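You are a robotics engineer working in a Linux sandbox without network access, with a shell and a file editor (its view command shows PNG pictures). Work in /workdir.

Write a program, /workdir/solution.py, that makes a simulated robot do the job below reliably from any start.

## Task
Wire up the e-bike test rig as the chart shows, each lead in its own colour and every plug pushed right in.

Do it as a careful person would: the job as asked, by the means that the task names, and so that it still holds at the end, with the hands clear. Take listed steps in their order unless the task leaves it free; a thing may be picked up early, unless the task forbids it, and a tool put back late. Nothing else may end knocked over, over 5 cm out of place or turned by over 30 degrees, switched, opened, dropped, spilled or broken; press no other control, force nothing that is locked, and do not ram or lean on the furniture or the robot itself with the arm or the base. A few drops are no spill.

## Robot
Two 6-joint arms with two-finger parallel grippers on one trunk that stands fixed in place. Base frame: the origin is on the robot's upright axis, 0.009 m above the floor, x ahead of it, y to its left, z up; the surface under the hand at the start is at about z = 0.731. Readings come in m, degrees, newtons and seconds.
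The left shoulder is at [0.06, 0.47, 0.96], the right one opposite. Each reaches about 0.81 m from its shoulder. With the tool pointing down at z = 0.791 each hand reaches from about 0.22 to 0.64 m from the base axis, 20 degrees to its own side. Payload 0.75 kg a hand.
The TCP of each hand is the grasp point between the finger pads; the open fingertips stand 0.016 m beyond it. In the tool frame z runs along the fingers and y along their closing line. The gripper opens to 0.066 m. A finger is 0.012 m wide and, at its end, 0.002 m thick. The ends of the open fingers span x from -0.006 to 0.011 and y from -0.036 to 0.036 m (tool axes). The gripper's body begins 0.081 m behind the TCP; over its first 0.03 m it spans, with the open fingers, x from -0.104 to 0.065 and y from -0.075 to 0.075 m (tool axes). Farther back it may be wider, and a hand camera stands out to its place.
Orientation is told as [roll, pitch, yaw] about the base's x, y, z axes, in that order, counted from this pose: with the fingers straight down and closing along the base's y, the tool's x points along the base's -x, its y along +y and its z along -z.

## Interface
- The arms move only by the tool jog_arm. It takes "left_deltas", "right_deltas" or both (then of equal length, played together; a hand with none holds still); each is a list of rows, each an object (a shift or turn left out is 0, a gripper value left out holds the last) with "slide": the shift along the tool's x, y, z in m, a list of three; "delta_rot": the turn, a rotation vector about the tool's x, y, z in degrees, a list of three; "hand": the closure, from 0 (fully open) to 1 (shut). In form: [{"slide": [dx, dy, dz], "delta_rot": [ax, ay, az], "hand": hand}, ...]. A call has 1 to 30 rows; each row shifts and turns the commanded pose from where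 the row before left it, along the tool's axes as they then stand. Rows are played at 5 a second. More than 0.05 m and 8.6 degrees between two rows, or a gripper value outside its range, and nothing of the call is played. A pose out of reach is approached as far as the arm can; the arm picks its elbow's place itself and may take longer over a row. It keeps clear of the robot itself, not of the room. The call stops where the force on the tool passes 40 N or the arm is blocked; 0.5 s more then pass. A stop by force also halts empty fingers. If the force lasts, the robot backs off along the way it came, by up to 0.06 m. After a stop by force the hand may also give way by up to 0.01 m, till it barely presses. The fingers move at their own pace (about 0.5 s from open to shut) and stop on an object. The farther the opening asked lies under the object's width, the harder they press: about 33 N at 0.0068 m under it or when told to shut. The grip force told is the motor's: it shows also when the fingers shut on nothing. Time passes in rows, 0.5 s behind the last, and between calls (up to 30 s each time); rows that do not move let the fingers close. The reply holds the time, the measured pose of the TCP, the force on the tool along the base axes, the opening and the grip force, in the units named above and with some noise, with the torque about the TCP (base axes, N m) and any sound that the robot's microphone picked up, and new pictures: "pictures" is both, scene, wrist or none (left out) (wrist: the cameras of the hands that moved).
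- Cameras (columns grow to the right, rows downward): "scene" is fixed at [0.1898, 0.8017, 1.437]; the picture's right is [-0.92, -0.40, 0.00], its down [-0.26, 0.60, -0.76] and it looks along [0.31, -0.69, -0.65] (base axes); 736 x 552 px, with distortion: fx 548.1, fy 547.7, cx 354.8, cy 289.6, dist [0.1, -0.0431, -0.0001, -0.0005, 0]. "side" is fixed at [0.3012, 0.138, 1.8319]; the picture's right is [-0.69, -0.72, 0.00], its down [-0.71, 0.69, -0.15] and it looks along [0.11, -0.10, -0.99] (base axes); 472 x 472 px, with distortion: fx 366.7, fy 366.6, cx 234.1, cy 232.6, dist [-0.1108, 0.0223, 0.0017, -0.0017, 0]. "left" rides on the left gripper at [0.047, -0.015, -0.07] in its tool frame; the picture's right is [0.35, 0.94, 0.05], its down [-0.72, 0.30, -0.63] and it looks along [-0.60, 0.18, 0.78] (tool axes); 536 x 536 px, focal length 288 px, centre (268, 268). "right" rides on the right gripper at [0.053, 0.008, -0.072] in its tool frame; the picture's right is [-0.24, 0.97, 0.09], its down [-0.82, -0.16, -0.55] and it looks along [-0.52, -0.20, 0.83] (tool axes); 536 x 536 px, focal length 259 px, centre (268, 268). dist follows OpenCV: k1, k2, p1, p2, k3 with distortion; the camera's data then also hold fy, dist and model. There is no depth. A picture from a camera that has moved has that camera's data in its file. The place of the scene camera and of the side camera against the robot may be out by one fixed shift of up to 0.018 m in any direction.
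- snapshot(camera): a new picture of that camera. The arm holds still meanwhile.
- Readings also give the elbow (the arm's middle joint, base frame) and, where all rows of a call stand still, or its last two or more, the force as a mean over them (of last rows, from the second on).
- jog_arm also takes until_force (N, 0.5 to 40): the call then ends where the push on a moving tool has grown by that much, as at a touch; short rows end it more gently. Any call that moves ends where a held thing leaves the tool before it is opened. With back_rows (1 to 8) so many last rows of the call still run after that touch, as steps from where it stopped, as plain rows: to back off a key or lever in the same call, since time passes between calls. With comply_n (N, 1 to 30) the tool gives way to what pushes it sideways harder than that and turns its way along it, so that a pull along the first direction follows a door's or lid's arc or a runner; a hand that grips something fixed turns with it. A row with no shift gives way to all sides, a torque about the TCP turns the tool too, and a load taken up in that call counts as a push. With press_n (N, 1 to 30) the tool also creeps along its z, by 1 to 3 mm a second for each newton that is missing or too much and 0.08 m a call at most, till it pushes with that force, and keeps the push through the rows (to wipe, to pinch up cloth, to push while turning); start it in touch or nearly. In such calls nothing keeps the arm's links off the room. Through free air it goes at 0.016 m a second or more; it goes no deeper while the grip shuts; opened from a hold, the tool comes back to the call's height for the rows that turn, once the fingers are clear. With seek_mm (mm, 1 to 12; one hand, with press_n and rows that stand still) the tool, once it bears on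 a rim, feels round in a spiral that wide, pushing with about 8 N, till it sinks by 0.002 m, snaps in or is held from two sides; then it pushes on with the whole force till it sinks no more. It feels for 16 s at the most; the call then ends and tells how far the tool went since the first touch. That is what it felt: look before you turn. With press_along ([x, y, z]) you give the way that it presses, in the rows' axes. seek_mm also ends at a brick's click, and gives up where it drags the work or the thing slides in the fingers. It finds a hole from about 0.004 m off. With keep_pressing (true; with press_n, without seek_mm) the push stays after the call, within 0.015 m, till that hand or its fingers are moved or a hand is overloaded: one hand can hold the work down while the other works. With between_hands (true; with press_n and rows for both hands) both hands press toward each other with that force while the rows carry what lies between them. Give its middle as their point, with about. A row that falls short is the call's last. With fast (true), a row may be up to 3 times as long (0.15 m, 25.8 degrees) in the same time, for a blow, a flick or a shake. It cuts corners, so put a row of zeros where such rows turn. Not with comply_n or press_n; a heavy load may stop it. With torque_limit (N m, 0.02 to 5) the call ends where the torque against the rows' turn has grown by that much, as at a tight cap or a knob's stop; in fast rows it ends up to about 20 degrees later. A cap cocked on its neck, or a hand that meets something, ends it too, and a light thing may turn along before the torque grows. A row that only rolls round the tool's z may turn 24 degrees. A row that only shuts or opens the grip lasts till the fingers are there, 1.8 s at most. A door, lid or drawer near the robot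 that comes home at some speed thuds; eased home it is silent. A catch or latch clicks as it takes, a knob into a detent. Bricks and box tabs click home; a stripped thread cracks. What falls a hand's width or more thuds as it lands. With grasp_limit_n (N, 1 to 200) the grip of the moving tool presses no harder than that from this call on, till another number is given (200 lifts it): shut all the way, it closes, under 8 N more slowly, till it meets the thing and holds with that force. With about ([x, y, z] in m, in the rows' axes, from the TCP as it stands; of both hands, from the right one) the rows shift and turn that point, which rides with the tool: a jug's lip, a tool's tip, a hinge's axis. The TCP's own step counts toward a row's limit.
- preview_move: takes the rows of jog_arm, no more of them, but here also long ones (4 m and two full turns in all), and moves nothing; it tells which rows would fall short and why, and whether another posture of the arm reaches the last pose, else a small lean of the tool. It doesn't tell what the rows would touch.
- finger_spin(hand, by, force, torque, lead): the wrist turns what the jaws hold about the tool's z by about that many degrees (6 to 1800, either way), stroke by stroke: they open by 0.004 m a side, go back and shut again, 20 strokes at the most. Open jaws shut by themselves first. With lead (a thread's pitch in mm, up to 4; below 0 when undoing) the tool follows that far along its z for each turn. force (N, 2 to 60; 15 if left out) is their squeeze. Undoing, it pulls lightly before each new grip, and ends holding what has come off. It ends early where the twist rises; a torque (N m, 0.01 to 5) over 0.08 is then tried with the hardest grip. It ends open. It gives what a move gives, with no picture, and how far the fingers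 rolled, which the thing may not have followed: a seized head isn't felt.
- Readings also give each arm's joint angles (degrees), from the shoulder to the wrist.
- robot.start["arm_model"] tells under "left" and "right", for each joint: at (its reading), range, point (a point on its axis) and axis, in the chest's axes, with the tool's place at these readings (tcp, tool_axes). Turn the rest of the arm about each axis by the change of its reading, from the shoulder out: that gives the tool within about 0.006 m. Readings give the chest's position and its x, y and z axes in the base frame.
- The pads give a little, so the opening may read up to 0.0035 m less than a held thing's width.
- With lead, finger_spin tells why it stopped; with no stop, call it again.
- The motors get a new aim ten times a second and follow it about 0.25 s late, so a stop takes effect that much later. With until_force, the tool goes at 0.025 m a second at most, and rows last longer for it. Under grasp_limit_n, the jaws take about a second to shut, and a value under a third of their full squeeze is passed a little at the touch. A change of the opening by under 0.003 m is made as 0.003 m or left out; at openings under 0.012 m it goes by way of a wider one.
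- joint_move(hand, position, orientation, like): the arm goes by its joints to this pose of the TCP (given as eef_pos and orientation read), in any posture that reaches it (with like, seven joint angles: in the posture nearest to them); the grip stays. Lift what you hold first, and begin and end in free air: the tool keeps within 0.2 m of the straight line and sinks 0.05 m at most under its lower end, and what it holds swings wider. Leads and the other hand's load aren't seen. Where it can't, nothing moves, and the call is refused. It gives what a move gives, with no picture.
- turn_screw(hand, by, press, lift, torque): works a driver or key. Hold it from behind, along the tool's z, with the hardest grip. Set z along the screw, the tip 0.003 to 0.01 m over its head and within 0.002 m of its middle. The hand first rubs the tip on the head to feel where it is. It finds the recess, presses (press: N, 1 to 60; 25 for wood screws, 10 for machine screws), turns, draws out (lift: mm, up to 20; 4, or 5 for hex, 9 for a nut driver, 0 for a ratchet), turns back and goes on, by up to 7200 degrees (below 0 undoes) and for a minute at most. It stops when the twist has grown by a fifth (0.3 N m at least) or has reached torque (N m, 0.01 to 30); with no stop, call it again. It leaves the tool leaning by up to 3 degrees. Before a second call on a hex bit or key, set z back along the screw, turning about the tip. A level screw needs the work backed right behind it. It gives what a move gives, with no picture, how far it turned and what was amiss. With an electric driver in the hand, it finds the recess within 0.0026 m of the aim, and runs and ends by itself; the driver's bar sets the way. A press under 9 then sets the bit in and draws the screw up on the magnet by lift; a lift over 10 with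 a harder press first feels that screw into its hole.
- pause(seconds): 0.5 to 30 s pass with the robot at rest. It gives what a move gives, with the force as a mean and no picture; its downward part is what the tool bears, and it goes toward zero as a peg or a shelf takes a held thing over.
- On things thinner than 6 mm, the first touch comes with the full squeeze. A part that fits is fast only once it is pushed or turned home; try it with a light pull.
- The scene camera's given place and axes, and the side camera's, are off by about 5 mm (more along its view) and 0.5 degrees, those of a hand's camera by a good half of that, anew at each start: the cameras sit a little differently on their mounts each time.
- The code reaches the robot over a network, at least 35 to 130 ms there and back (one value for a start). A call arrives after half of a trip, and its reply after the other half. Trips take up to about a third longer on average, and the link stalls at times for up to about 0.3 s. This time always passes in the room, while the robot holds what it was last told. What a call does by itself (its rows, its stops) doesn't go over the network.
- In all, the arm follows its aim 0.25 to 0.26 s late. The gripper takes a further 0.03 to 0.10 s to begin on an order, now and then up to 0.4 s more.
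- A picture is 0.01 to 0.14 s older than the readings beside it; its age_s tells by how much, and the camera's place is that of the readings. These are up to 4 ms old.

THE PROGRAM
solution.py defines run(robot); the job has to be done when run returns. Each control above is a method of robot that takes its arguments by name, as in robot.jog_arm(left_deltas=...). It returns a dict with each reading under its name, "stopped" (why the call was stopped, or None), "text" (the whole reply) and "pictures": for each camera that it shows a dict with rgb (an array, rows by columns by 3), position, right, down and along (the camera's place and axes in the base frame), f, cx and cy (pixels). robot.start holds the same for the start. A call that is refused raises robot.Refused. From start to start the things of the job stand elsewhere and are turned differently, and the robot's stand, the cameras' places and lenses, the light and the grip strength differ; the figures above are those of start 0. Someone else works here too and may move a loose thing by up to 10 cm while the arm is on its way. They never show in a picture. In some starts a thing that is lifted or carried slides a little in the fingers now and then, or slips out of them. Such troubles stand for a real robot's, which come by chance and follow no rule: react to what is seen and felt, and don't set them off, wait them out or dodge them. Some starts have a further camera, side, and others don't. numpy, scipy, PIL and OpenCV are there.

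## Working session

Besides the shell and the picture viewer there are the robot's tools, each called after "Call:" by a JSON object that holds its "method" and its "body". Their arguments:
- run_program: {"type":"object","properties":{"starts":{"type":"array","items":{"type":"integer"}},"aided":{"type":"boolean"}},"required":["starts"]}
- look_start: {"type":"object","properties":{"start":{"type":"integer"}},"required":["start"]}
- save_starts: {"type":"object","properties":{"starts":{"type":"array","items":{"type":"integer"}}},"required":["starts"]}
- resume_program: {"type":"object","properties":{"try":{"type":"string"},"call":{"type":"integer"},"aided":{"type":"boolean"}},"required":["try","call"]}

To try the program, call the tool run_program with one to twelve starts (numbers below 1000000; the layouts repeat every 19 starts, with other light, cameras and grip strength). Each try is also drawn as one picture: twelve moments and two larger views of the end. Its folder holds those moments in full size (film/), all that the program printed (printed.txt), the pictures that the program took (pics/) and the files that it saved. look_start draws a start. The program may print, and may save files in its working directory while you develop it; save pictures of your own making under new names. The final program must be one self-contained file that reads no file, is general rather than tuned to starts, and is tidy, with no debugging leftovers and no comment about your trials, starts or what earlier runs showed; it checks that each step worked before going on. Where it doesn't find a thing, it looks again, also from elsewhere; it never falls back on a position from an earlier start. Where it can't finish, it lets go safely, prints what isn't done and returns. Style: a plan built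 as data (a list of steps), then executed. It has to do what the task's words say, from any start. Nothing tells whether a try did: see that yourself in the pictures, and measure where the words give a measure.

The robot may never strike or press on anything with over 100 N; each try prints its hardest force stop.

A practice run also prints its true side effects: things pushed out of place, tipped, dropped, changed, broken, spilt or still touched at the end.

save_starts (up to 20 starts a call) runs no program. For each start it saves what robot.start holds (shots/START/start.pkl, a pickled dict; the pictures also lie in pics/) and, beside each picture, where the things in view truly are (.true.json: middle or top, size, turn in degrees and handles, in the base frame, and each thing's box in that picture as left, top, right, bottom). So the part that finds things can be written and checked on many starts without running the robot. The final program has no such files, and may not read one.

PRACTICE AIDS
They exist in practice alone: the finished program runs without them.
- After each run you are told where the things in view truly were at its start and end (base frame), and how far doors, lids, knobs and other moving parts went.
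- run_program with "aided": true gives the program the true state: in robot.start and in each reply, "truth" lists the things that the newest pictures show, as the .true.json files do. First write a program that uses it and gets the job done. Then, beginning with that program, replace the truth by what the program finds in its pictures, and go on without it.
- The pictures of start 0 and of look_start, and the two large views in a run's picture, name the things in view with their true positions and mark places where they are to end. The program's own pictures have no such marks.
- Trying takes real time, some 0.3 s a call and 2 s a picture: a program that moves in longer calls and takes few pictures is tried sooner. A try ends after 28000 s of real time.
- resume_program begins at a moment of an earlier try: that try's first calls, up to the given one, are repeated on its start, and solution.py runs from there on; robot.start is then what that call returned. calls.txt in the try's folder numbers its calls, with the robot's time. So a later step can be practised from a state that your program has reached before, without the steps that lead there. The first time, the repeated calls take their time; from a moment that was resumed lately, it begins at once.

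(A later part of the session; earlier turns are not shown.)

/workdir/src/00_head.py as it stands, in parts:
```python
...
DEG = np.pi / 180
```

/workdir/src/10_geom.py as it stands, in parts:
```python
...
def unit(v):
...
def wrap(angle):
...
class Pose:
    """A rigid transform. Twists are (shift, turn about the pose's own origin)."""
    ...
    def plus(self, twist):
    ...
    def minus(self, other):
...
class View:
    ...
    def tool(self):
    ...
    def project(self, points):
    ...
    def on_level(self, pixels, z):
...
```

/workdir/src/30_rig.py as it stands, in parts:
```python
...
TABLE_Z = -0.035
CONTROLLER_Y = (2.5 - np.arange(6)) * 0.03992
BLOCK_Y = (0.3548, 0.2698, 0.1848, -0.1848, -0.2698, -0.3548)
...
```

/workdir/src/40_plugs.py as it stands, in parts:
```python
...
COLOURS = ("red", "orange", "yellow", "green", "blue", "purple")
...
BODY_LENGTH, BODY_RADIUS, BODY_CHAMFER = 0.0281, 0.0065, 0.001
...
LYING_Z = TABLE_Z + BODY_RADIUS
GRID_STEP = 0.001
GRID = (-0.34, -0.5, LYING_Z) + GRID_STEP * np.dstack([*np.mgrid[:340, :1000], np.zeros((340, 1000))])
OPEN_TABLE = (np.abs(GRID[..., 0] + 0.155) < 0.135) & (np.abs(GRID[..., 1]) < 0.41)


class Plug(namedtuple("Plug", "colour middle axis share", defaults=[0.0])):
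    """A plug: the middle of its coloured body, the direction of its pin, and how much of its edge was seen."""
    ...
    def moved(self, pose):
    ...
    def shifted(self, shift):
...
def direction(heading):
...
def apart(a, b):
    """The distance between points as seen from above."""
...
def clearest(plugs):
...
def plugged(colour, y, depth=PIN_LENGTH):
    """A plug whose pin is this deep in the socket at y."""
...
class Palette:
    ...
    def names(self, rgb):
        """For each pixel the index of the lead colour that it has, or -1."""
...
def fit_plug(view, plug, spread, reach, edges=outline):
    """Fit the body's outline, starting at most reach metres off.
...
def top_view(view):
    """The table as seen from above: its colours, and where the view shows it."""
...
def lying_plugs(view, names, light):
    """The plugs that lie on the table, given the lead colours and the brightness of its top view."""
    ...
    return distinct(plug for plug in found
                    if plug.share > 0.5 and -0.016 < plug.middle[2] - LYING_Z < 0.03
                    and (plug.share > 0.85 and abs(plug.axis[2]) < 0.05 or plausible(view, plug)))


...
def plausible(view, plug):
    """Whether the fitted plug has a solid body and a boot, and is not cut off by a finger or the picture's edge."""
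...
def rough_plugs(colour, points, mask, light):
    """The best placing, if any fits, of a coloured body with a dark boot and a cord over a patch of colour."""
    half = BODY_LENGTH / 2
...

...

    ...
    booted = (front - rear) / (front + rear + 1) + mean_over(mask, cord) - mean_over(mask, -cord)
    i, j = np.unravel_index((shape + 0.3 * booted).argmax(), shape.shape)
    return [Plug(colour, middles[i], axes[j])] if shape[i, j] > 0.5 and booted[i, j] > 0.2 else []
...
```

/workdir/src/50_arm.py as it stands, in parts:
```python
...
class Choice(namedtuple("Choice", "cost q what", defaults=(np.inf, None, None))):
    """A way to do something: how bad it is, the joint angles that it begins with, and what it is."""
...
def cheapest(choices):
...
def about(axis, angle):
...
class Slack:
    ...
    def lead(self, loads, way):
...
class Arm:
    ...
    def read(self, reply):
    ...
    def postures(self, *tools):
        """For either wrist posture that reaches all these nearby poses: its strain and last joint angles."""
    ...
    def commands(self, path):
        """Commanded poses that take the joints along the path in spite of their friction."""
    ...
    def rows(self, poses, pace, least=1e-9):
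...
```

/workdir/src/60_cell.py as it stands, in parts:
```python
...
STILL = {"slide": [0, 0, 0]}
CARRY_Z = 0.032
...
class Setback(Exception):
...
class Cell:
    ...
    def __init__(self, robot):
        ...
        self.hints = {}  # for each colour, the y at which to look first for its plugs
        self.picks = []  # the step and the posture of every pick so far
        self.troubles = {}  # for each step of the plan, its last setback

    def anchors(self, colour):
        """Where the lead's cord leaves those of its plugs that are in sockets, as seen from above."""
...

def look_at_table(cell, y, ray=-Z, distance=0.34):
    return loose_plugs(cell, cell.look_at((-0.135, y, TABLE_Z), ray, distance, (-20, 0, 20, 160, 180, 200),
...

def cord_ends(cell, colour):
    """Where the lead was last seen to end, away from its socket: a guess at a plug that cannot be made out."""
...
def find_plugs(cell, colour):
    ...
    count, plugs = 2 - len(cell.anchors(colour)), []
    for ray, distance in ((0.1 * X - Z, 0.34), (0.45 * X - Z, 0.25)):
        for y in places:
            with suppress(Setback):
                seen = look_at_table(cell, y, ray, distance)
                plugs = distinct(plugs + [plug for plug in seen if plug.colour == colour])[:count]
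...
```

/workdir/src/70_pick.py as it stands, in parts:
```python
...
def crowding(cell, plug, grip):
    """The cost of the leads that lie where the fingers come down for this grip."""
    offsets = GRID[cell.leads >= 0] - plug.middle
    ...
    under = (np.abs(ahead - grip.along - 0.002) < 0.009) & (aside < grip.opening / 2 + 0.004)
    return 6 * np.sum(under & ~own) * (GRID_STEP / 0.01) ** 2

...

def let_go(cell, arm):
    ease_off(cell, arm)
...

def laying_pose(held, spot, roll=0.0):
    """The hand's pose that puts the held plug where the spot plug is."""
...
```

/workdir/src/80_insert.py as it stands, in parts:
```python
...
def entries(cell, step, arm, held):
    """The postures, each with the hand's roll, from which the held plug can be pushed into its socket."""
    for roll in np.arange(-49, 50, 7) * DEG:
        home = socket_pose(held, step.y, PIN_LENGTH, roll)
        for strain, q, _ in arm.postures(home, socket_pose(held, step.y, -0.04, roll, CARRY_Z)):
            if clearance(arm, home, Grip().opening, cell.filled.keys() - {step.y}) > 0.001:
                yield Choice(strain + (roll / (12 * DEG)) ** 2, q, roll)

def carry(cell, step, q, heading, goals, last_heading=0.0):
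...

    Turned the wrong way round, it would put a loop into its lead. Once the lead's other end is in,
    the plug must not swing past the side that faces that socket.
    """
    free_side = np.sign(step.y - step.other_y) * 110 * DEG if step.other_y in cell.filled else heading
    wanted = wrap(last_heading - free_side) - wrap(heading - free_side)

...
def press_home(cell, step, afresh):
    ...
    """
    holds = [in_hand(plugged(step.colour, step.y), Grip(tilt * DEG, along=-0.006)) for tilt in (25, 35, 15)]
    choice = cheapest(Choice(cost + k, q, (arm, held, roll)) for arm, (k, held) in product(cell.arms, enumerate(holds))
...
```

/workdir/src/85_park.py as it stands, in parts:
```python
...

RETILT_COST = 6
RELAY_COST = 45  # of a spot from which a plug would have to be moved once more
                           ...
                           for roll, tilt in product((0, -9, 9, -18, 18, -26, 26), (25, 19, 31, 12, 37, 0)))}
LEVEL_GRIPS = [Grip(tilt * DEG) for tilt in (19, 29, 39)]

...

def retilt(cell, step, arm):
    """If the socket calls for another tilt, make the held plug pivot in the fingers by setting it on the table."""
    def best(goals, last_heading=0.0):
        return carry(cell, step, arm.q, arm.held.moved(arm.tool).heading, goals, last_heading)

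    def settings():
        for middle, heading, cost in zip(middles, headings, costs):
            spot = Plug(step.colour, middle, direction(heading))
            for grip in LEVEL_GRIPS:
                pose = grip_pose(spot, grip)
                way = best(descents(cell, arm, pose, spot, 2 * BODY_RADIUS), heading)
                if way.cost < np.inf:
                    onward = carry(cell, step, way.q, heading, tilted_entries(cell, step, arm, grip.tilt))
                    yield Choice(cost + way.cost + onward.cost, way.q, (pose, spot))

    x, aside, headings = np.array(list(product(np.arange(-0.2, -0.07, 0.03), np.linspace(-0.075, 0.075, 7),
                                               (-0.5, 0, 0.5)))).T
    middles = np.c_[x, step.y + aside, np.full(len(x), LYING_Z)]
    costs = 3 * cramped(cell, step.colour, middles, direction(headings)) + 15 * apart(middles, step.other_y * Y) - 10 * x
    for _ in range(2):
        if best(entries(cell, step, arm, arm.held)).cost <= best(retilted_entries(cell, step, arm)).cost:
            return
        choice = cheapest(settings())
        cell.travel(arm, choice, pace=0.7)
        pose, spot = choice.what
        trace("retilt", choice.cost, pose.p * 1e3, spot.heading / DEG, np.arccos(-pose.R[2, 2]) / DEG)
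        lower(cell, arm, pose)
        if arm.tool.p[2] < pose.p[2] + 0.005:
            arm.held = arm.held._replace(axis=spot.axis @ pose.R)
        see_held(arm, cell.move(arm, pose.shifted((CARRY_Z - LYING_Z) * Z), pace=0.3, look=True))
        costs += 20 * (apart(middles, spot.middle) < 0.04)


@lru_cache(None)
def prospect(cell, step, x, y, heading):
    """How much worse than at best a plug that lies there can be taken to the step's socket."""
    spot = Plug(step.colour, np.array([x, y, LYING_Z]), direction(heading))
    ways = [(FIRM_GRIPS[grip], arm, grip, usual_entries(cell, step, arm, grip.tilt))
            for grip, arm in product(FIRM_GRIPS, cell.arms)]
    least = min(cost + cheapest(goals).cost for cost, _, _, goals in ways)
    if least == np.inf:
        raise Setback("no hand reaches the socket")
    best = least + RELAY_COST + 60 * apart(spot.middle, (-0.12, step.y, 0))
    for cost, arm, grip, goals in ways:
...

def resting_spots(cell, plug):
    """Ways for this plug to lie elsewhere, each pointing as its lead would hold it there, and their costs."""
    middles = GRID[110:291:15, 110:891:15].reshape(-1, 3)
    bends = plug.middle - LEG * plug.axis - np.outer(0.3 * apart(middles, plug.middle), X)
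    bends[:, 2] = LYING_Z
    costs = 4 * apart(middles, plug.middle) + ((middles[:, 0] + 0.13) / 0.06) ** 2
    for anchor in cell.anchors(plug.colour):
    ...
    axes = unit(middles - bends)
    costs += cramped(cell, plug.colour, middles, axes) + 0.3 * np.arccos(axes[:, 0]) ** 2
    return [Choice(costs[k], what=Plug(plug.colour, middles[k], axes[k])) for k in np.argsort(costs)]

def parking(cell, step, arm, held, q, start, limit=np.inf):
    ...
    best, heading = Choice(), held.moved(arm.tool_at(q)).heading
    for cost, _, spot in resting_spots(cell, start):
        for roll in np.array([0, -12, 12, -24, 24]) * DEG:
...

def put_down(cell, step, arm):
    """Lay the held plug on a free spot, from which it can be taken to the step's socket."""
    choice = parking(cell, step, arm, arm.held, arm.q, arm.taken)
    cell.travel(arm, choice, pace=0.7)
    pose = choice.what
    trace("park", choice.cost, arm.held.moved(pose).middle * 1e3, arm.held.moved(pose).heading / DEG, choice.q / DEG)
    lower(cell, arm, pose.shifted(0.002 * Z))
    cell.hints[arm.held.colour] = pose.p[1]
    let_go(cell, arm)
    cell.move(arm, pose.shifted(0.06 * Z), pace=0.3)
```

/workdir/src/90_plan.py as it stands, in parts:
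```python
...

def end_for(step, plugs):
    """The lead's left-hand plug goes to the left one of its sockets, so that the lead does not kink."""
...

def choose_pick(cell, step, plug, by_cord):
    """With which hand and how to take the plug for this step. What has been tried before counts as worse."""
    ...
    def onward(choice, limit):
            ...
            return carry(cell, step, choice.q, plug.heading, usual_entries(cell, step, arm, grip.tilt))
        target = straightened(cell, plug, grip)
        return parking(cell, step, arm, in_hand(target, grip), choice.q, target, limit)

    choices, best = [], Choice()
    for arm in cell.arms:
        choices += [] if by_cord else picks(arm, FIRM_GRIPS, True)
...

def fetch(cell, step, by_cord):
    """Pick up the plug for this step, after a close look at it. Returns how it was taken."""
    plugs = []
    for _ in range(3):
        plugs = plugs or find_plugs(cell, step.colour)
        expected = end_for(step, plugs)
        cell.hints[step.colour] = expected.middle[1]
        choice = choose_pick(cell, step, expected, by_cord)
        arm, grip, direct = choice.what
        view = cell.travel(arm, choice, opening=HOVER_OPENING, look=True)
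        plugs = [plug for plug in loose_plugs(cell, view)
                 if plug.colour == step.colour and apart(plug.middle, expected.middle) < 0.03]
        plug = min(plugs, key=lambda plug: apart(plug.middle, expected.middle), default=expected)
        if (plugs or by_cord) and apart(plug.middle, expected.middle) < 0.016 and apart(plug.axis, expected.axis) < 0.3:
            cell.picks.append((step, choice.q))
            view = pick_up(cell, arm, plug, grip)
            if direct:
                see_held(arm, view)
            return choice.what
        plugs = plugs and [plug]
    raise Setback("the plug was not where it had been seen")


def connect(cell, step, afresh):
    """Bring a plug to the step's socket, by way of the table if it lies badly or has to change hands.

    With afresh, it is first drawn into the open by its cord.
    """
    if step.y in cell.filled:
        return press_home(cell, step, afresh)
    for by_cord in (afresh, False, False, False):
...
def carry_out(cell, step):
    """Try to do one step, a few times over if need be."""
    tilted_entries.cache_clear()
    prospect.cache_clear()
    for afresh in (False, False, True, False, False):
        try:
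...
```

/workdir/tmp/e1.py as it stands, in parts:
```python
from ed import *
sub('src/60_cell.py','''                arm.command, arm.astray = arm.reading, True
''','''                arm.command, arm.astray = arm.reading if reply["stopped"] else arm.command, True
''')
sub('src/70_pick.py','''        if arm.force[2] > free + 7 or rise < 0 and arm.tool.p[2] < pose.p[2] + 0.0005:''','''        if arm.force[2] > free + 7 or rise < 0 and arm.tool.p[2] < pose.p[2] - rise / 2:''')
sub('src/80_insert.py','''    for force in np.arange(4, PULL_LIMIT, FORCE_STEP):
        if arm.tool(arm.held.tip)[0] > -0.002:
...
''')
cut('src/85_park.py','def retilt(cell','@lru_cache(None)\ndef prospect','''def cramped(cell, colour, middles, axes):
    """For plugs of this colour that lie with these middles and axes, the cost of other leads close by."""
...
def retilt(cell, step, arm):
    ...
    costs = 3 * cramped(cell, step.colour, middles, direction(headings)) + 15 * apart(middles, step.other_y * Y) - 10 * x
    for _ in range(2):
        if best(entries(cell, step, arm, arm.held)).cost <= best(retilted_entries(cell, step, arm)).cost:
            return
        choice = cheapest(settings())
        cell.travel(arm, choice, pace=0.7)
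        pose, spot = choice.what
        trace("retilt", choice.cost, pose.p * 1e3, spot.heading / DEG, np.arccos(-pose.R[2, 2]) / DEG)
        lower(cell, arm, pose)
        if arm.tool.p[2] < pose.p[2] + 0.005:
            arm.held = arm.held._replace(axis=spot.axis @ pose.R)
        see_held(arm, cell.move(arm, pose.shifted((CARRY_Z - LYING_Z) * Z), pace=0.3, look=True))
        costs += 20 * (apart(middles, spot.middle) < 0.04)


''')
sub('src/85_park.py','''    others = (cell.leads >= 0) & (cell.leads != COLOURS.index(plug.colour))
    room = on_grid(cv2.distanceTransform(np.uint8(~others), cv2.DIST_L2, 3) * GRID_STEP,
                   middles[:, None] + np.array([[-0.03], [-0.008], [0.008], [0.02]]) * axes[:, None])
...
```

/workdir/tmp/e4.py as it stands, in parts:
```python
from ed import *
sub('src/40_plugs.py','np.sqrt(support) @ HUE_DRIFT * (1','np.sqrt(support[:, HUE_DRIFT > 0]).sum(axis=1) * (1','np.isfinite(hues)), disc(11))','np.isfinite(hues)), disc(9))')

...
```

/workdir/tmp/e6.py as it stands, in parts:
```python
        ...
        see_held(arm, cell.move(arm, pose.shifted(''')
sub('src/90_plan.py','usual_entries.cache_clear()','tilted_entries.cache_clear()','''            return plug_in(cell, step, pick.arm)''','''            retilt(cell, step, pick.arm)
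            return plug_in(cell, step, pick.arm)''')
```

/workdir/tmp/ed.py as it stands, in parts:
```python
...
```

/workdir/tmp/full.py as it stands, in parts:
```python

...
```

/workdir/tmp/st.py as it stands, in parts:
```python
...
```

```bash
cd /workdir/tmp; python3 - <<'EOF'
import json,glob
f=sorted(glob.glob('/workdir/shots/3/**/*.true.json',recursive=True));print(f)
d=json.load(open([x for x in f if 'scene' in x][0]));print(json.dumps(d)[:1500]); print([t.get('name') for t in (d if isinstance(d,list) else d.get('things'))])
EOF
sed -n 1,30p ../src/30_rig.py; cat t18.py
```

```text
['/workdir/shots/3/pics/000_left.true.json', '/workdir/shots/3/pics/000_right.true.json', '/workdir/shots/3/pics/000_scene.true.json', '/workdir/shots/3/pics/000_side.true.json']
{"time_s": 0.0, "things": [{"name": "yellow lead", "centre": [0.509, -0.092, 0.739], "corners": [[0.453, -0.004, 0.743], [0.518, -0.178, 0.738], [0.554, -0.158, 0.739], [0.499, 0.01, 0.743]], "top_z": 0.743, "box": [316, 287, 413, 348]}, {"name": "yellow plug", "centre": [0.446, 0.017, 0.743], "size": [0.013, 0.012, 0.048], "yaw": 24.0, "tilt": 90, "foot_top_z": [0.736, 0.75], "box": [298, 290, 318, 303]}, {"name": "yellow plug", "centre": [0.492, 0.03, 0.743], "size": [0.013, 0.012, 0.048], "yaw": -161.0, "tilt": 90, "foot_top_z": [0.736, 0.75], "box": [317, 277, 336, 290]}, {"name": "red lead", "centre": [0.376, -0.261, 0.74], "corners": [[0.344, -0.18, 0.738], [0.37, -0.365, 0.743], [0.414, -0.356, 0.744], [0.379, -0.177, 0.739]], "top_z": 0.744, "box": [306, 380, 412, 473]}, {"name": "red plug", "centre": [0.374, -0.387, 0.743], "size": [0.013, 0.012, 0.048], "yaw": 13.0, "tilt": 90, "foot_top_z": [0.736, 0.75], "box": [387, 470, 414, 498]}, {"name": "red plug", "centre": [0.418, -0.377, 0.743], "size":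 [0.013, 0.012, 0.048], "yaw": -99.0, "tilt": 89, "foot_top_z": [0.736, 0.75], "box": [410, 450, 438, 475]}, {"name": "purple lead", "centre": [0.524, -0.224, 0.741], "corners": [[0.485, -0.146, 0.741], [0.518, -0.339, 0.743], [0.574, -0.305, 0.743], [0.512, -0.138, 0.744]], "top_z": 0.744, "box": [372, 330, 477, 411]}, {"name": "purple plug", "centre": [0.519, -0.36, 0.743], "size": [0.013, 0.012, 0.048], "yaw": -178.0, "tilt": 90, "foot_top_z": [0.735, 0.751], "box": [461
['yellow lead', 'yellow plug', 'yellow plug', 'red lead', 'red plug', 'red plug', 'purple lead', 'purple plug', 'purple plug', 'green lead', 'green plug', 'green plug', 'orange lead', 'orange plug', 'orange plug', 'blue lead']


# ------------------------------------------------------------------- the rig

TABLE_Z = -0.035
CONTROLLER_Y = (2.5 - np.arange(6)) * 0.03992
BLOCK_Y = (0.3548, 0.2698, 0.1848, -0.1848, -0.2698, -0.3548)
CONTROLLER_TOP, BLOCK_TOP = 0.0344, 0.0284
SOCKET_DIAMETER = 0.0064
RIG_STEPS = ((0, 0.035), (0.06, 0.17), (0.19, 0.33))  # front and top of ports, handlebar and chart
PRINT_SHIFT = 0.00025 * Y
PORT_NAMES = ("BRAKE", "DISPLAY", "HEADLAMP", "HORN", "TAIL LAMP", "THROTTLE")


def aspect(text):
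    """A text's advance width over its capital height."""
    pen = lettering(text)[1]
    return (pen[-1] - pen[0]) / 100


def controller_marks():
    marks = text_marks("CONTROLLER  36 V", PRINT_SHIFT + (0.0519, 0, CONTROLLER_TOP), X,
                       0.1703, 0.013, 2)
    for number, y in enumerate(CONTROLLER_Y, 1):
        top, front = PRINT_SHIFT + (0.0168, y, CONTROLLER_TOP), PRINT_SHIFT + (0, y, 0.0218)
        marks += text_marks(str(number), top, X, 0.0202, 0.025, 1)
        marks += text_marks(str(number), front, Z, 0.015, 0.0185, 1)
    return marks


from st import *
import io,re
np.set_printoptions(precision=1,suppress=True,linewidth=200)
def test(run,i,cord=False):
    st,log,kp=load(run);S_._TRACE[0]=io.StringIO();cell=cell_at(st,log,kp,i)
    l=[l for l in open(glob.glob('/workdir/runs/'+run)[0]+'/trace.txt') if ' STEP ' in l and int(l.split()[0][1:])<i][-1].replace('np.float64(','')
    colour=re.search("colour='(\\w+)",l)[1];y=float(re.search(' y=([-.0-9]+)',l)[1]);oy=float(re.search('other_y=([-.0-9]+)',l)[1])
    P=[]
    for j in sorted((k[1] for k in kp if k[0]=='loose' and k[1]<=i),reverse=True)[:4]:
        P=P or [p for p in loose_plugs(cell,fullview(cell,log,kp,j)) if p.colour==colour]
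    S_._TRACE[0]=sys.stdout
    step=Step(colour,'',y,oy);plug=end_for(step,P);t=time.time();print(run,i,colour,y,end=' ')
    try:
        c=choose_pick(cell,step,plug,cord);arm,g,d=c.what
        if not d:
            tg=straightened(cell,plug,g);h=in_hand(tg,g);p=parking(cell,step,arm,h,c.q,tg);s=h.moved(p.what);print('   park',round(p.cost,1),s.middle*1e3,round(s.heading/DEG),'prospect',round(prospect(cell,step,*s.middle[:2],s.heading),1),end='')
    except Setback as e: print(repr(e))
    print('   t',round(time.time()-t,1))
for a in sys.argv[1:]:
    r,i=a.split('#');test(r,int(i.rstrip('c')),i.endswith('c'))
```

```bash
cd /workdir/tmp; cat > t32.py <<'EOF'
import glob,re,sys
for d in sorted(glob.glob('/workdir/runs/*')):
    if int(d.split('/')[-1][:3])<15: continue
    try: L=open(d+'/trace.txt').read().split('\n')
    except: continue
    for k,l in enumerate(L):
        w=l.split()
        if len(w)>1 and w[1]=='loose':
            for p in w[2:]:
                v=[float(x) for x in re.findall(r'-?[\d.]+',p)]
                if len(v)==6 and (abs(v[4])>3 or v[2]>-20): print(d.split('/')[-1].replace('start',''),w[0],p,end=' | ')
EOF
python3 t32.py | cut -c1-3500
```

```text
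019_10 #21 orange(-166,134,-19.7,98,42,86%) | 019_10 #21 orange(-213,125,-23.4,91,32,85%) | 019_20 #18 orange(-230,6,-19.8,59,42,78%) | 019_28 #21 purple(-101,-358,-24.5,-86,-23,96%) | 019_28 #21 red(-208,-393,-19.2,-86,-27,94%) | 019_34 #19 blue(-78,287,-28.7,102,-21,97%) | 019_37 #19 purple(-183,-382,-19.1,-104,-32,81%) | 020_0 #19 green(-256,323,-24.8,72,-10,86%) | 020_0 #76 green(-258,328,-30.9,76,-20,92%) | 020_0 #76 green(-214,302,-25.4,74,-21,88%) | 020_0 #496 green(-256,325,-27.0,75,-20,93%) | 020_0 #687 orange(-228,108,-28.3,80,-22,88%) | 020_20 #353 yellow(-206,168,-17.5,105,-26,71%) | 020_20 #364 orange(-84,-58,-23.7,98,-24,90%) | 020_20 #380 orange(-85,-59,-23.6,99,-21,89%) | 020_20 #395 green(-216,399,-30.9,105,-22,89%) | 020_20 #396 orange(-95,156,-22.0,94,-33,89%) | 024_20 #611 red(-39,28,-2.1,-4,-5,69%) | 024_20 #716 orange(-161,200,-23.7,102,-31,65%) | 024_38 #341 red(-183,-102,-28.0,-110,-27,97%) | 024_8 #68 purple(-171,-30,0.5,35,19,75%) | 024_8 #84 purple(-168,-28,0.6,34,10,76%) | 024_8 #523 purple(-109,-144,-19.9,90,-0,67%) | 024_8 #842 purple(-109,-149,-22.3,91,35,82%) | 
```

```bash
cd /workdir/tmp; rm -rf src_024; cp -r ../src src_024; cat > e2.py <<'EOF'
from ed import *
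cut('src/40_plugs.py','    i, j = np.unravel_index((shape',None,'''    for _ in range(2):
        i, j = np.unravel_index((shape + 0.3 * booted).argmax(), shape.shape)
        if shape[i, j] > 0.5 and booted[i, j] > 0.2:
            yield Plug(colour, middles[i], axes[j])
        shape[(np.abs((middles - middles[i]) @ np.cross(Z, axes[j])) < 0.01) & (apart(middles, middles[i]) < 0.022)] = -1


def fit_lying(view, rough):
    """Fit a plug that lies flat, unless its cord clearly tips it onto one end."""
    flat = fit_plug(view, rough, (0.01, 0.01, 0.002, 0.3, 0.003), 0.003)
    if flat.share > 0.75:
        return flat
    tipped = clearest(fit_plug(view, Plug(rough.colour, view.on_level(view.project(rough.middle), LYING_Z + rise),
                                          unit(rough.axis + slope * Z)), (0.01, 0.01, 0.0003, 0.3, 0.03), 0.003)
                      for slope, rise in ((-0.7, 0.01), (-0.4, 0.005), (0.35, 0.007)))
    return tipped if tipped.share > max(flat.share + 0.15, 0.65) else flat
''')
sub('src/40_plugs.py','"""The best placing, if any fits, of a coloured body','"""The one or two placings that fit of a coloured body')
EOF
python3 e2.py; cd ..; ./mk.sh tmp/full.py; cd tmp; python3 vl.py 024_start8 purple 50 -165,-27 62 67 68 84 -110,-91 115 117 119 121; python3 vl.py 024_start9 red 50 -190,-260 471 473 474; cat > t33.py <<'EOF'
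from vh import *
st,log,kp=load('024_start8')
_f=S_.fit_lying;_fp=S_.fit_plug
def fp(v,p,*a):
    r=_fp(v,p,*a)
    if p.colour=='purple': print('   ',p.middle*1e3,round(p.heading/DEG),'->',r.middle*1e3,round(r.heading/DEG),round(r.axis[2]/DEG),round(r.share,2),plausible(v,r))
    return r
S_.fit_plug=fp
for i in(68,84,119):
    print(i);v=getview(log,kp,i);top,shown=top_view(v);names=np.where(shown,v.palette.names(top),-1);lying_plugs(v,names,top.max(axis=2))
EOF
python3 t33.py
```

```text
62 [-165.137  -31.465  -30.32 ] 37 0 0.62 cam [-146.298   99.996  303.15 ]
67 [-164.982  -27.014  -28.349] 30 0 0.97 cam [-122.513 -100.46   307.805]
68 [-166.045  -26.648  -30.249] 34 0 0.51 cam [-182.663  -30.636  143.086]
84 [-167.062  -27.107  -27.191] 34 0 0.54 cam [-162.6    -16.972  133.082]
115 [-111.434  -91.998  -27.48 ] 4 0 0.67 cam [-123.972 -109.848  307.934]
117 [-110.493  -91.171  -28.444] -14 0 0.81 cam [-145.592 -296.97   305.784]
471 [-198.927 -259.92   -30.752] -74 0 1.0 cam [-145.234 -306.334  303.314]
471 [-182.739 -254.005  -30.931] -82 0 1.0 cam [-145.234 -306.334  303.314]
473 [-182.087 -256.776  -28.691] -82 0 1.0 cam [-197.779 -226.085  135.7  ]
473 [-198.202 -262.51   -28.492] -74 0 0.97 cam [-197.779 -226.085  135.7  ]
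474 [-182.442 -256.794  -29.233] -82 0 0.99 cam [-190.024 -224.917  134.389]
474 [-198.586 -262.509  -29.208] -74 0 0.97 cam [-190.024 -224.917  134.389]
68
    [-199.   -49.   -28.5] -142 -> [-199.32   -47.665  -31.731] -142 0 0.42 False
    [-198.048  -47.93   -18.5  ] -142 -> [-198.721  -46.882  -18.436] -141 -33 0.32 False
    [-198.524  -48.465  -23.5  ] -142 -> [-199.592  -47.656  -23.675] -141 -21 0.33 False
    [-198.334  -48.251  -21.5  ] -142 -> [-199.613  -47.242  -21.344] -142 19 0.35 False
    [-165.   -28.   -28.5] 30 -> [-166.045  -26.648  -30.249] 34 0 0.51 True
    [-166.029  -28.154  -18.5  ] 30 -> [-165.387  -28.1    -19.042] 24 -37 0.44 True
    [-165.515  -28.077  -23.5  ] 30 -> [-166.168  -28.555  -23.184] 24 -21 0.38 True
    [-165.721  -28.108  -21.5  ] 30 -> [-167.212  -27.453  -21.832] 33 18 0.42 True
84
    [-200.   -49.   -28.5] -150 -> [-202.001  -49.207  -28.92 ] -142 0 0.39 False
    [-197.685  -47.018  -18.5  ] -150 -> [-200.436  -47.359  -20.249] -140 -32 0.31 False
    [-198.843  -48.009  -23.5  ] -150 -> [-200.656  -47.814  -24.108] -140 -21 0.38 False
    [-198.38   -47.612  -21.5  ] -150 -> [-200.694  -47.669  -20.783] -143 18 0.35 False
    [-168.   -29.   -28.5] 30 -> [-167.062  -27.107  -27.191] 34 0 0.54 True
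    [-167.666  -28.256  -18.5  ] 30 -> [-165.631  -28.377  -19.829] 24 -36 0.33 True
    [-167.833  -28.628  -23.5  ] 30 -> [-166.92   -27.005  -24.192] 33 -21 0.43 True
    [-167.766  -28.479  -21.5  ] 30 -> [-167.088  -28.06   -21.207] 27 19 0.32 True
119
    [-150.   -93.   -28.5] -173 -> [-150.736  -91.012  -26.636] -174 0 0.39 False
    [-148.715  -92.164  -18.5  ] -173 -> [-149.607  -90.128  -18.927] -170 -32 0.35 False
    [-149.358  -92.582  -23.5  ] -173 -> [-150.714  -90.58   -23.984] -171 -22 0.39 False
    [-149.101  -92.415  -21.5  ] -173 -> [-150.843  -90.474  -20.974] -176 19 0.38 False
    [-111.   -93.   -28.5] 0 -> [-112.435  -91.47   -27.378] 2 0 0.5 True
    [-112.053  -92.164  -18.5  ] 0 -> [-111.961  -92.948  -18.735] -13 -36 0.42 True
    [-111.526  -92.582  -23.5  ] 0 -> [-112.912  -93.726  -22.927] -7 -21 0.31 True
    [-111.737  -92.415  -21.5  ] 0 -> [-112.718  -91.234  -21.855] 2 19 0.39 True
```

```bash
cd /workdir/tmp; python3 - <<'EOF'
from ed import *
sub('src/40_plugs.py','if plug.share > 0.5 and -0.016','if plug.share > 0.42 and -0.016')
EOF
cd ..; ./mk.sh tmp/full.py; cd tmp; cat > t34.py <<'EOF'
from vh import *
ims=[];lab=[];n=0
for pat in sys.argv[1:]:
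  for d in sorted(glob.glob('/workdir/runs/'+pat)):
    st,log,kp=load(d)
    for i in [k[1] for k in kp if k[0]=='loose']:
        v=getview(log,kp,i);top,shown=top_view(v);names=np.where(shown,v.palette.names(top),-1);new=lying_plugs(v,names,top.max(axis=2));old=[Plug(*p) for p in kp['loose',i]];n+=len(old)
        new=[p for p in new if min(apart(v.on_level(v.project(p.middle),0),plugged('',y).middle) for y in [*CONTROLLER_Y,*BLOCK_Y])>.018 or any(apart(p.middle,o.middle)<.008 for o in old)]
        for tag,A,B in(('+',new,old),('-',old,new)):
            for p in A:
                if not any(apart(p.middle,o.middle)<.008 for o in B): ims.append(draw(v,p,200,.04));lab.append(f"{tag}{d.split('start')[-1]}#{i} {p.share:.2f}")
print(n,len(ims));show(ims[:48],8,1,lab[:48])
EOF
time python3 t34.py '024_*'
```

```text
925 37
real	2m28.828s
user	2m27.534s
sys	0m2.849s
```

View /workdir/tmp/m.jpg

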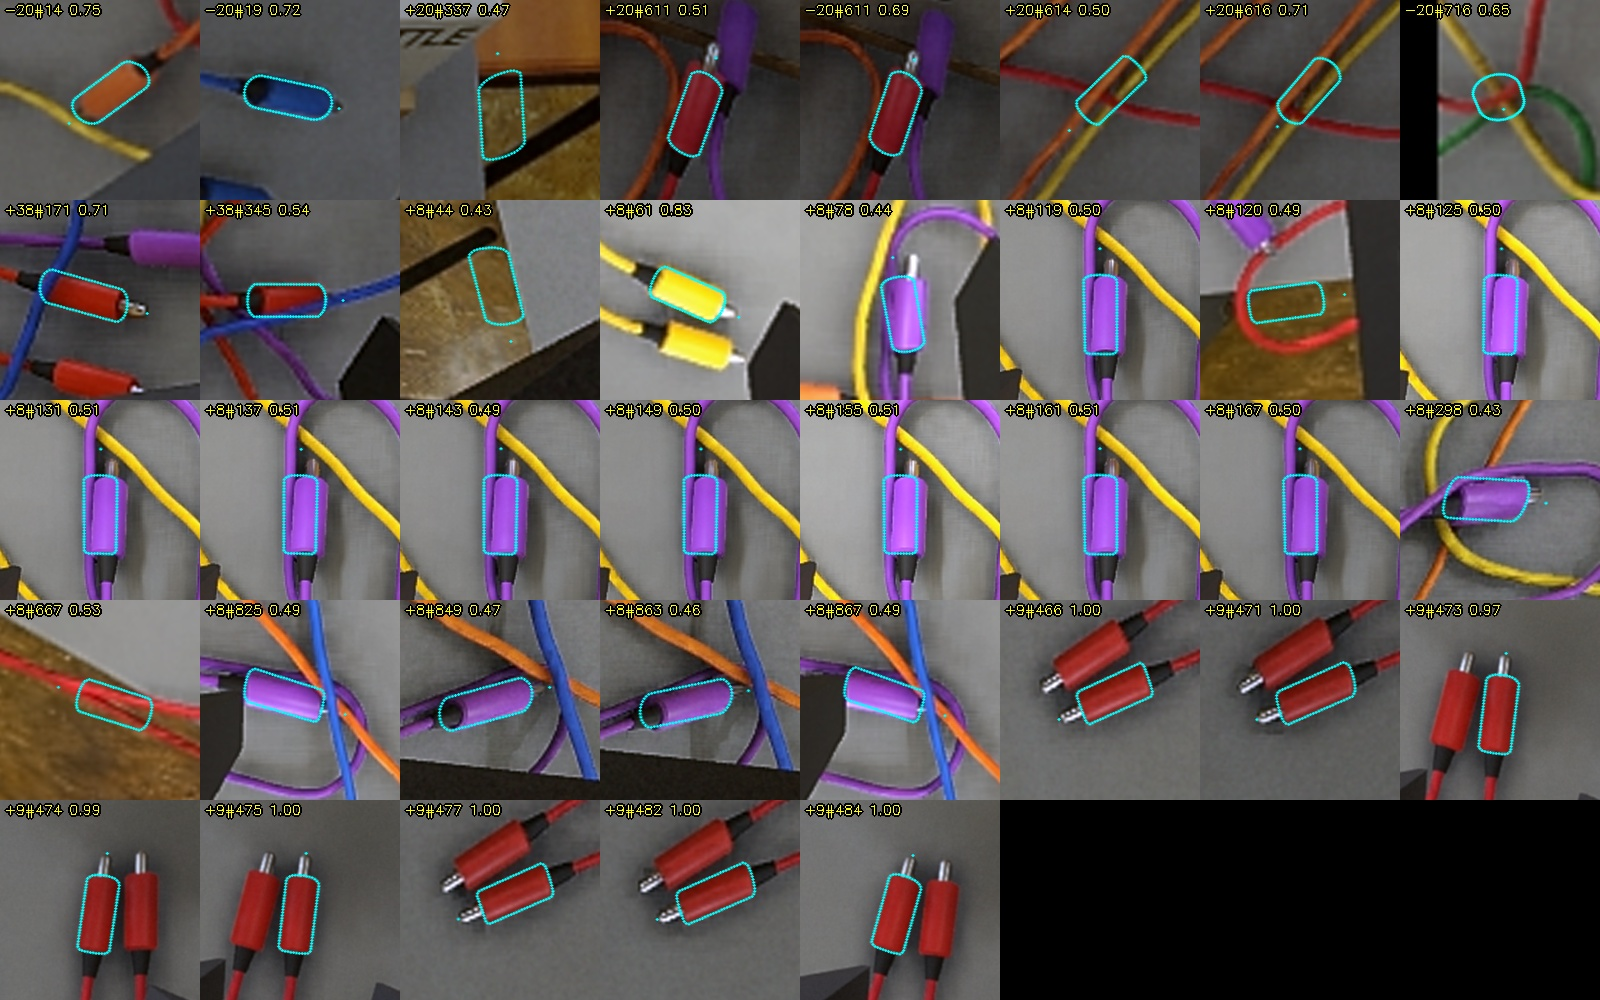

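```bash
cd /workdir/tmp; cat > e3.py <<'EOF'
from ed import *
sub('src/40_plugs.py','''                    if plug.share > 0.42 and -0.016 < plug.middle[2] - LYING_Z < 0.03
''','''                    if plug.share > (0.45 if from_edge(plug.middle) > 0 else 0.6)
                    and -0.016 < plug.middle[2] - LYING_Z < 0.03
''','''OPEN_TABLE = (np.abs(GRID[..., 0] + 0.155) < 0.135) & (np.abs(GRID[..., 1]) < 0.41)
''','''

def from_edge(points):
    """How far inside the table's near and side edges the points surely are."""
    return np.minimum(points[..., 0] + 0.29, 0.41 - np.abs(points[..., 1]))


OPEN_TABLE = (from_edge(GRID) > 0) & (GRID[..., 0] < -0.02)
''')
sub('src/60_cell.py','''        self.picks = []  # the step and the posture of every pick so far
''','''        self.picks = []  # the step and the posture of every pick so far
        self.laid = {}  # for a step, where its plug was last laid down
        self.trailing = {}  # for a step, the heading of the lead's other plug
''')
cut('src/60_cell.py','def look_at_table','def cord_ends','''def look_at_table(cell, y, x=-0.135, ray=-Z, distance=0.34):
    return loose_plugs(cell, cell.look_at((x, y, TABLE_Z), ray, distance, (-20, 0, 20, 160, 180, 200), inward=22 * DEG))


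''')
sub('src/60_cell.py','''    for ray, distance in ((0.1 * X - Z, 0.34), (0.45 * X - Z, 0.25)):
''','''    cell.leads[cell.leads == COLOURS.index(colour)] = -1
    for sight in ((-0.135, 0.1 * X - Z, 0.34), (-0.12, 0.45 * X - Z, 0.25), (-0.23, -0.2 * X - Z, 0.28)):
''','look_at_table(cell, y, ray, distance)','look_at_table(cell, y, *sight)')
sub('src/70_pick.py','''    """The cost of the leads that lie where the fingers come down for this grip."""''','''    """The cost of the leads that lie where the fingers come down for this grip, or worse, on what they take."""''',
'''    return 6 * np.sum(under & ~own) * (GRID_STEP / 0.01) ** 2''','''    return np.where(aside < 0.005, 24, 6)[under & ~own].sum() * (GRID_STEP / 0.01) ** 2''')
cut('src/70_pick.py','def let_go','def laying_pose','''def let_go(cell, arm, opening=Grip().opening):
    ease_off(cell, arm)
    arm.held = None
    cell.play(arm, [{"hand": closure(opening)}])


def settle(cell, arm, pose, free):
    """Set the fingertips gently down on the table in this pose; in the air the upward force reads as free."""
    for rise in (0.004, 0, -0.003, -0.006, -0.009, -0.012):
        path = straight_path(arm, [pose.shifted(rise * Z)])
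        cell.play(arm, arm.rows(arm.commands(path), 0.15) + [STILL])
        trace("lower", arm.tool.minus(pose) * MMDEG, arm.force)
        if arm.force[2] > free + 7 or rise < 0 and arm.tool.p[2] < pose.p[2] - rise / 2:
            break
    if arm.force[2] > free + 12:
        ease_off(cell, arm)


def lower(cell, arm, pose, **manner):
    """Bring the hand down onto the table from above. Returns how the upward force reads in the air."""
    cell.move(arm, pose.shifted(0.05 * Z), pose.shifted(0.018 * Z), pace=0.4, **manner)
    free = arm.force[2]
    settle(cell, arm, pose, free)
    return free


def take(cell, arm, plug, grip):
    """Close the fingers on the plug or its cord, and lift it. Returns the view of it."""
    arm.held, pose = in_hand(plug, grip), grip_pose(plug, grip)
    cell.play(arm, [{"hand": 1}, STILL])
    trace("grasp", grip.along * 1e3, grip.opening * 1e3, arm.width * 1e3)
    by_cord = grip.along < CORD_ALONG
    if not (arm.width > 0.001 if by_cord else grips_plug(arm)):
        raise Setback("the fingers did not get the lead")
    back = -direction(plug.heading)
    drawn = pose.shifted(0.008 * Z + 0.025 * back)
    buried = not by_cord and crowding(cell, plug, Grip(along=BODY_LENGTH / 2, opening=0)) > 6
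    way = [drawn] if buried and clearance(arm, drawn, arm.width, cell.filled) > 0.003 else []
    return cell.move(arm, *way, pose.shifted((CARRY_Z - plug.middle[2]) * Z + 0.02 * back), pace=0.3, look=True)


def pick_up(cell, arm, plug, grip):
    """Take up a lying plug with about this grip. Returns the view of it in the fingers."""
    arm.taken = straightened(cell, plug, grip)
    grip = free_grip(cell, arm, arm.taken, grip)
    lower(cell, arm, grip_pose(arm.taken, grip), opening=grip.opening)
    return take(cell, arm, arm.taken, grip)


''')
sub('src/80_insert.py','''    """The postures, each with the hand's roll, from which the held plug can be pushed into its socket."""
''','''    """The postures, each with the hand's roll, from which the held plug can be pushed into its socket.

    The camera judges the plug best if it lies in the fingers at a middling tilt.
    """
    tilt_cost = (max(abs(np.arcsin(held.axis[2]) / DEG - 30) - 11, 0) / 1.5) ** 2
''','Choice(strain + (roll / (12 * DEG)) ** 2, q, roll)','Choice(strain + tilt_cost + (roll / (12 * DEG)) ** 2, q, roll)',
'''    Turned the wrong way round, it would put a loop into its lead. Once the lead's other end is in,
    the plug must not swing past the side that faces that socket.
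    """
    free_side = np.sign(step.y - step.other_y) * 110 * DEG if step.other_y in cell.filled else heading
''','''    Turned the wrong way round, it would put a loop into its lead: it must keep to its own side of
    the lead's other plug.
    """
    side = np.sign(step.y - step.other_y)
    free_side = side * 110 * DEG if step.other_y in cell.filled else cell.trailing.get(step, 0) + side * 70 * DEG
''','for tilt in (25, 35, 15)]','for tilt in (25, 35, 18)]')
sub('src/85_park.py','RETILT_COST = 6','RETILT_COST = 4','LEVEL_GRIPS = [Grip(tilt * DEG) for tilt in (19, 29, 39)]','LEVEL_GRIPS = [Grip(tilt * DEG, opening=0.018) for tilt in (25, 32, 39)]')
cut('src/85_park.py','def retilt(cell','def resting_spots','''def retilt(cell, step, arm):
    """If the socket calls for another tilt, set the held plug down, loosen the fingers and take it anew."""
    def best(goals, last_heading=0.0):
        return carry(cell, step, arm.q, arm.held.moved(arm.tool).heading, goals, last_heading)

    def settings():
        x, aside, headings = np.array(list(product(np.arange(-0.2, -0.07, 0.03), np.linspace(-0.075, 0.075, 7),
                                                   (-0.5, 0, 0.5)))).T
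        middles = np.c_[x, step.y + aside, np.full(len(x), LYING_Z)]
        costs = 3 * cramped(cell, step.colour, middles, direction(headings))
        costs += 15 * apart(middles, step.other_y * Y) - 10 * x
        for middle, heading, cost in zip(middles, headings, costs):
            spot = Plug(step.colour, middle, direction(heading))
            for grip in LEVEL_GRIPS:
                way = best(descents(cell, arm, grip_pose(spot, grip), spot, grip.opening), heading)
                if way.cost < np.inf:
                    onward = carry(cell, step, way.q, heading, tilted_entries(cell, step, arm, grip.tilt))
                    yield Choice(cost + way.cost + onward.cost + lean(grip) / 2, way.q, (spot, grip))

    if best(retilted_entries(cell, step, arm)).cost < best(entries(cell, step, arm, arm.held)).cost:
        choice = cheapest(settings())
        cell.travel(arm, choice, pace=0.7)
        spot, grip = choice.what
        pose = grip_pose(spot, grip)
        trace("retilt", choice.cost, pose.p * 1e3, spot.heading / DEG, grip.tilt / DEG)
        free = lower(cell, arm, pose.shifted((spot.middle - pose(arm.held.middle)) * (1, 1, 0) + 0.004 * Z))
        cell.laid[step] = spot.middle
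        let_go(cell, arm, grip.opening)
        settle(cell, arm, pose, free)
        see_held(arm, take(cell, arm, spot, grip))


@lru_cache(None)
def ways_in(cell, step):
    """For each hand and firm grip, what it costs at the least to put the step's plug in with them."""
    return [Choice(cost + cheapest(usual_entries(cell, step, arm, grip.tilt)).cost, what=(arm, grip))
            for (grip, cost), arm in product(FIRM_GRIPS.items(), cell.arms)]


@lru_cache(None)
def prospect(cell, step, x, y, heading):
    """How much worse than at best a plug that lies there can be taken to the step's socket."""
    spot = Plug(step.colour, np.array([x, y, LYING_Z]), direction(heading))
    least = cheapest(ways_in(cell, step)).cost
    if least == np.inf:
        raise Setback("no hand reaches the socket")
    best = least + RELAY_COST + 60 * apart(spot.middle, (-0.12, step.y, 0))
    for cost, _, (arm, grip) in ways_in(cell, step):
        if cost < best:
            for strain, q, _ in descents(cell, arm, grip_pose(spot, grip), spot, grip.opening):
                entry = carry(cell, step, q, heading, usual_entries(cell, step, arm, grip.tilt))
                best = min(best, FIRM_GRIPS[grip] + strain + entry.cost)
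    return best - least


''')
sub('src/85_park.py','def resting_spots(cell, plug):','def resting_spots(cell, step, plug):',
'''    """Ways for this plug to lie elsewhere, each pointing as its lead would hold it there, and their costs."""
''','''    """Ways for this plug to lie elsewhere, each pointing as its lead would hold it there, and their costs.

    The lead's bend is to stay on the table, and its legs are not to cross.
    """
''',
'''    costs += cramped(cell, plug.colour, middles, axes) + 0.3 * np.arccos(axes[:, 0]) ** 2
''','''    headings = np.arctan2(axes[:, 1], axes[:, 0])
    costs += cramped(cell, plug.colour, middles, axes) + 0.3 * headings ** 2 + (from_edge(bends).clip(max=0) / 0.025) ** 2
    if step.other_y not in cell.filled:
        splay = wrap(np.sign(step.y - step.other_y) * (headings - cell.trailing.get(step, 0)) - np.pi / 2) + np.pi / 2
        costs += (splay.clip(max=0) / (25 * DEG)) ** 2
''','resting_spots(cell, start)','resting_spots(cell, step, start)')
cut('src/85_park.py','def put_down',None,'''def put_down(cell, step, arm):
    """Lay the held plug on a free spot, from which it can be taken to the step's socket."""
    choice = parking(cell, step, arm, arm.held, arm.q, arm.taken)
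    cell.travel(arm, choice, pace=0.7)
    pose = choice.what
    trace("park", choice.cost, arm.held.moved(pose).middle * 1e3, arm.held.moved(pose).heading / DEG, choice.q / DEG)
    lower(cell, arm, pose.shifted(0.002 * Z))
    cell.laid[step] = pose(arm.held.middle)
    let_go(cell, arm)
    cell.move(arm, pose.shifted(0.06 * Z), pace=0.3)


def haul(cell, step, arm):
    """Lift the held cord towards the rig, so that a plug which hangs over the table's edge comes up."""
    anchor, = cell.anchors(step.colour) or [np.array([-0.045, arm.tool.p[1], LYING_Z])]
    arm.held = arm.held.shifted(max(2 * LEG - apart(anchor, arm.taken.middle), 0) * arm.held.axis)
    plug = arm.held.moved(arm.tool)
    heading = -np.sign(anchor[1]) * np.pi / 2

    def lifts():
        for slant, swing in product((0.3, 0.6, 1, 1.5), (0, -0.5, 0.5)):
            pose = Pose(anchor + apart(anchor, arm.tool.p) * unit(Z - 0.3 * X + (slant - 0.3) * direction(heading)),
                        about(Z, heading + swing - plug.heading) @ arm.tool.R)
            if clearance(arm, pose, 0, cell.filled) > 0.01:
                yield from (choice.plus(3 * slant + abs(swing)) for choice in arm.postures(pose))

    choice = carry(cell, step, arm.q, plug.heading, lifts(), heading)
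    trace("haul", choice)
    cell.travel(arm, choice, pace=0.4)
''')
cut('src/90_plan.py','def end_for','def choose_pick','''def end_for(cell, step, plugs):
    """Which of the lead's loose plugs is for this step.

    The left-hand one goes to the left one of the sockets, so that the lead does not kink.
    """
    if step in cell.laid and apart(plugs[0].middle, plugs[-1].middle) > 0.06:
        return min(plugs, key=lambda plug: apart(plug.middle, cell.laid[step]))
    left = direction(lead_heading(plugs) + np.pi / 2)
    return max(plugs, key=lambda plug: plug.middle @ left * (step.y - step.other_y))


''')
sub('src/90_plan.py','''        target = straightened(cell, plug, grip)
        return parking(cell, step, arm, in_hand(target, grip), choice.q, target, limit)
''','''        target, least = straightened(cell, plug, grip), cheapest(ways_in(cell, step)).cost
        return parking(cell, step, arm, in_hand(target, grip), choice.q, target, limit - least).plus(least)
''','''    choices, best = [], Choice()
''','''    if cheapest(ways_in(cell, step)).cost == np.inf:
        raise Setback("no hand reaches the socket")
    choices, best = [], Choice()
''','''    tilted_entries.cache_clear()
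    prospect.cache_clear()
''','''    for cached in (tilted_entries, ways_in, prospect):
        cached.cache_clear()
''')
sub('src/85_park.py','''    if least == np.inf:
        raise Setback("no hand reaches the socket")
''','')
cut('src/90_plan.py','def fetch','def connect','''def fetch(cell, step, by_cord):
    """Pick up the plug for this step, after a close look at it. Returns how it was taken."""
    plug = None
    for _ in range(3):
        if not plug:
            plugs = find_plugs(cell, step.colour, cell.laid[step][1] if step in cell.laid else cell.hints[step.colour])
            plug = end_for(cell, step, plugs)
            if len(plugs) == 2 or step not in cell.trailing:
                cell.trailing[step] = (plugs[-1] if plug is plugs[0] else plugs[0]).heading
        hanging = not plug.share and from_edge(plug.middle) < 0.02
        choice = choose_pick(cell, step, plug, by_cord or hanging)
        arm, grip, direct = choice.what
        view = cell.travel(arm, choice, opening=HOVER_OPENING, look=True)
        expected, plug = plug, min((near for near in loose_plugs(cell, view)
                                    if near.colour == step.colour and apart(near.middle, plug.middle) < 0.03),
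                                   key=lambda near: apart(near.middle, plug.middle),
                                   default=plug if grip.along < CORD_ALONG else None)
        by_cord = by_cord or not plug
        if plug and apart(plug.middle, expected.middle) < 0.016 and apart(plug.axis, expected.axis) < 0.3:
            cell.picks.append((step, choice.q))
            view = pick_up(cell, arm, plug, grip)
            if direct:
                see_held(arm, view)
            if hanging and plug is expected:
                haul(cell, step, arm)
            return choice.what
    raise Setback("the plug was not where it had been seen")


''')
EOF
echo written
```

```text
written
```

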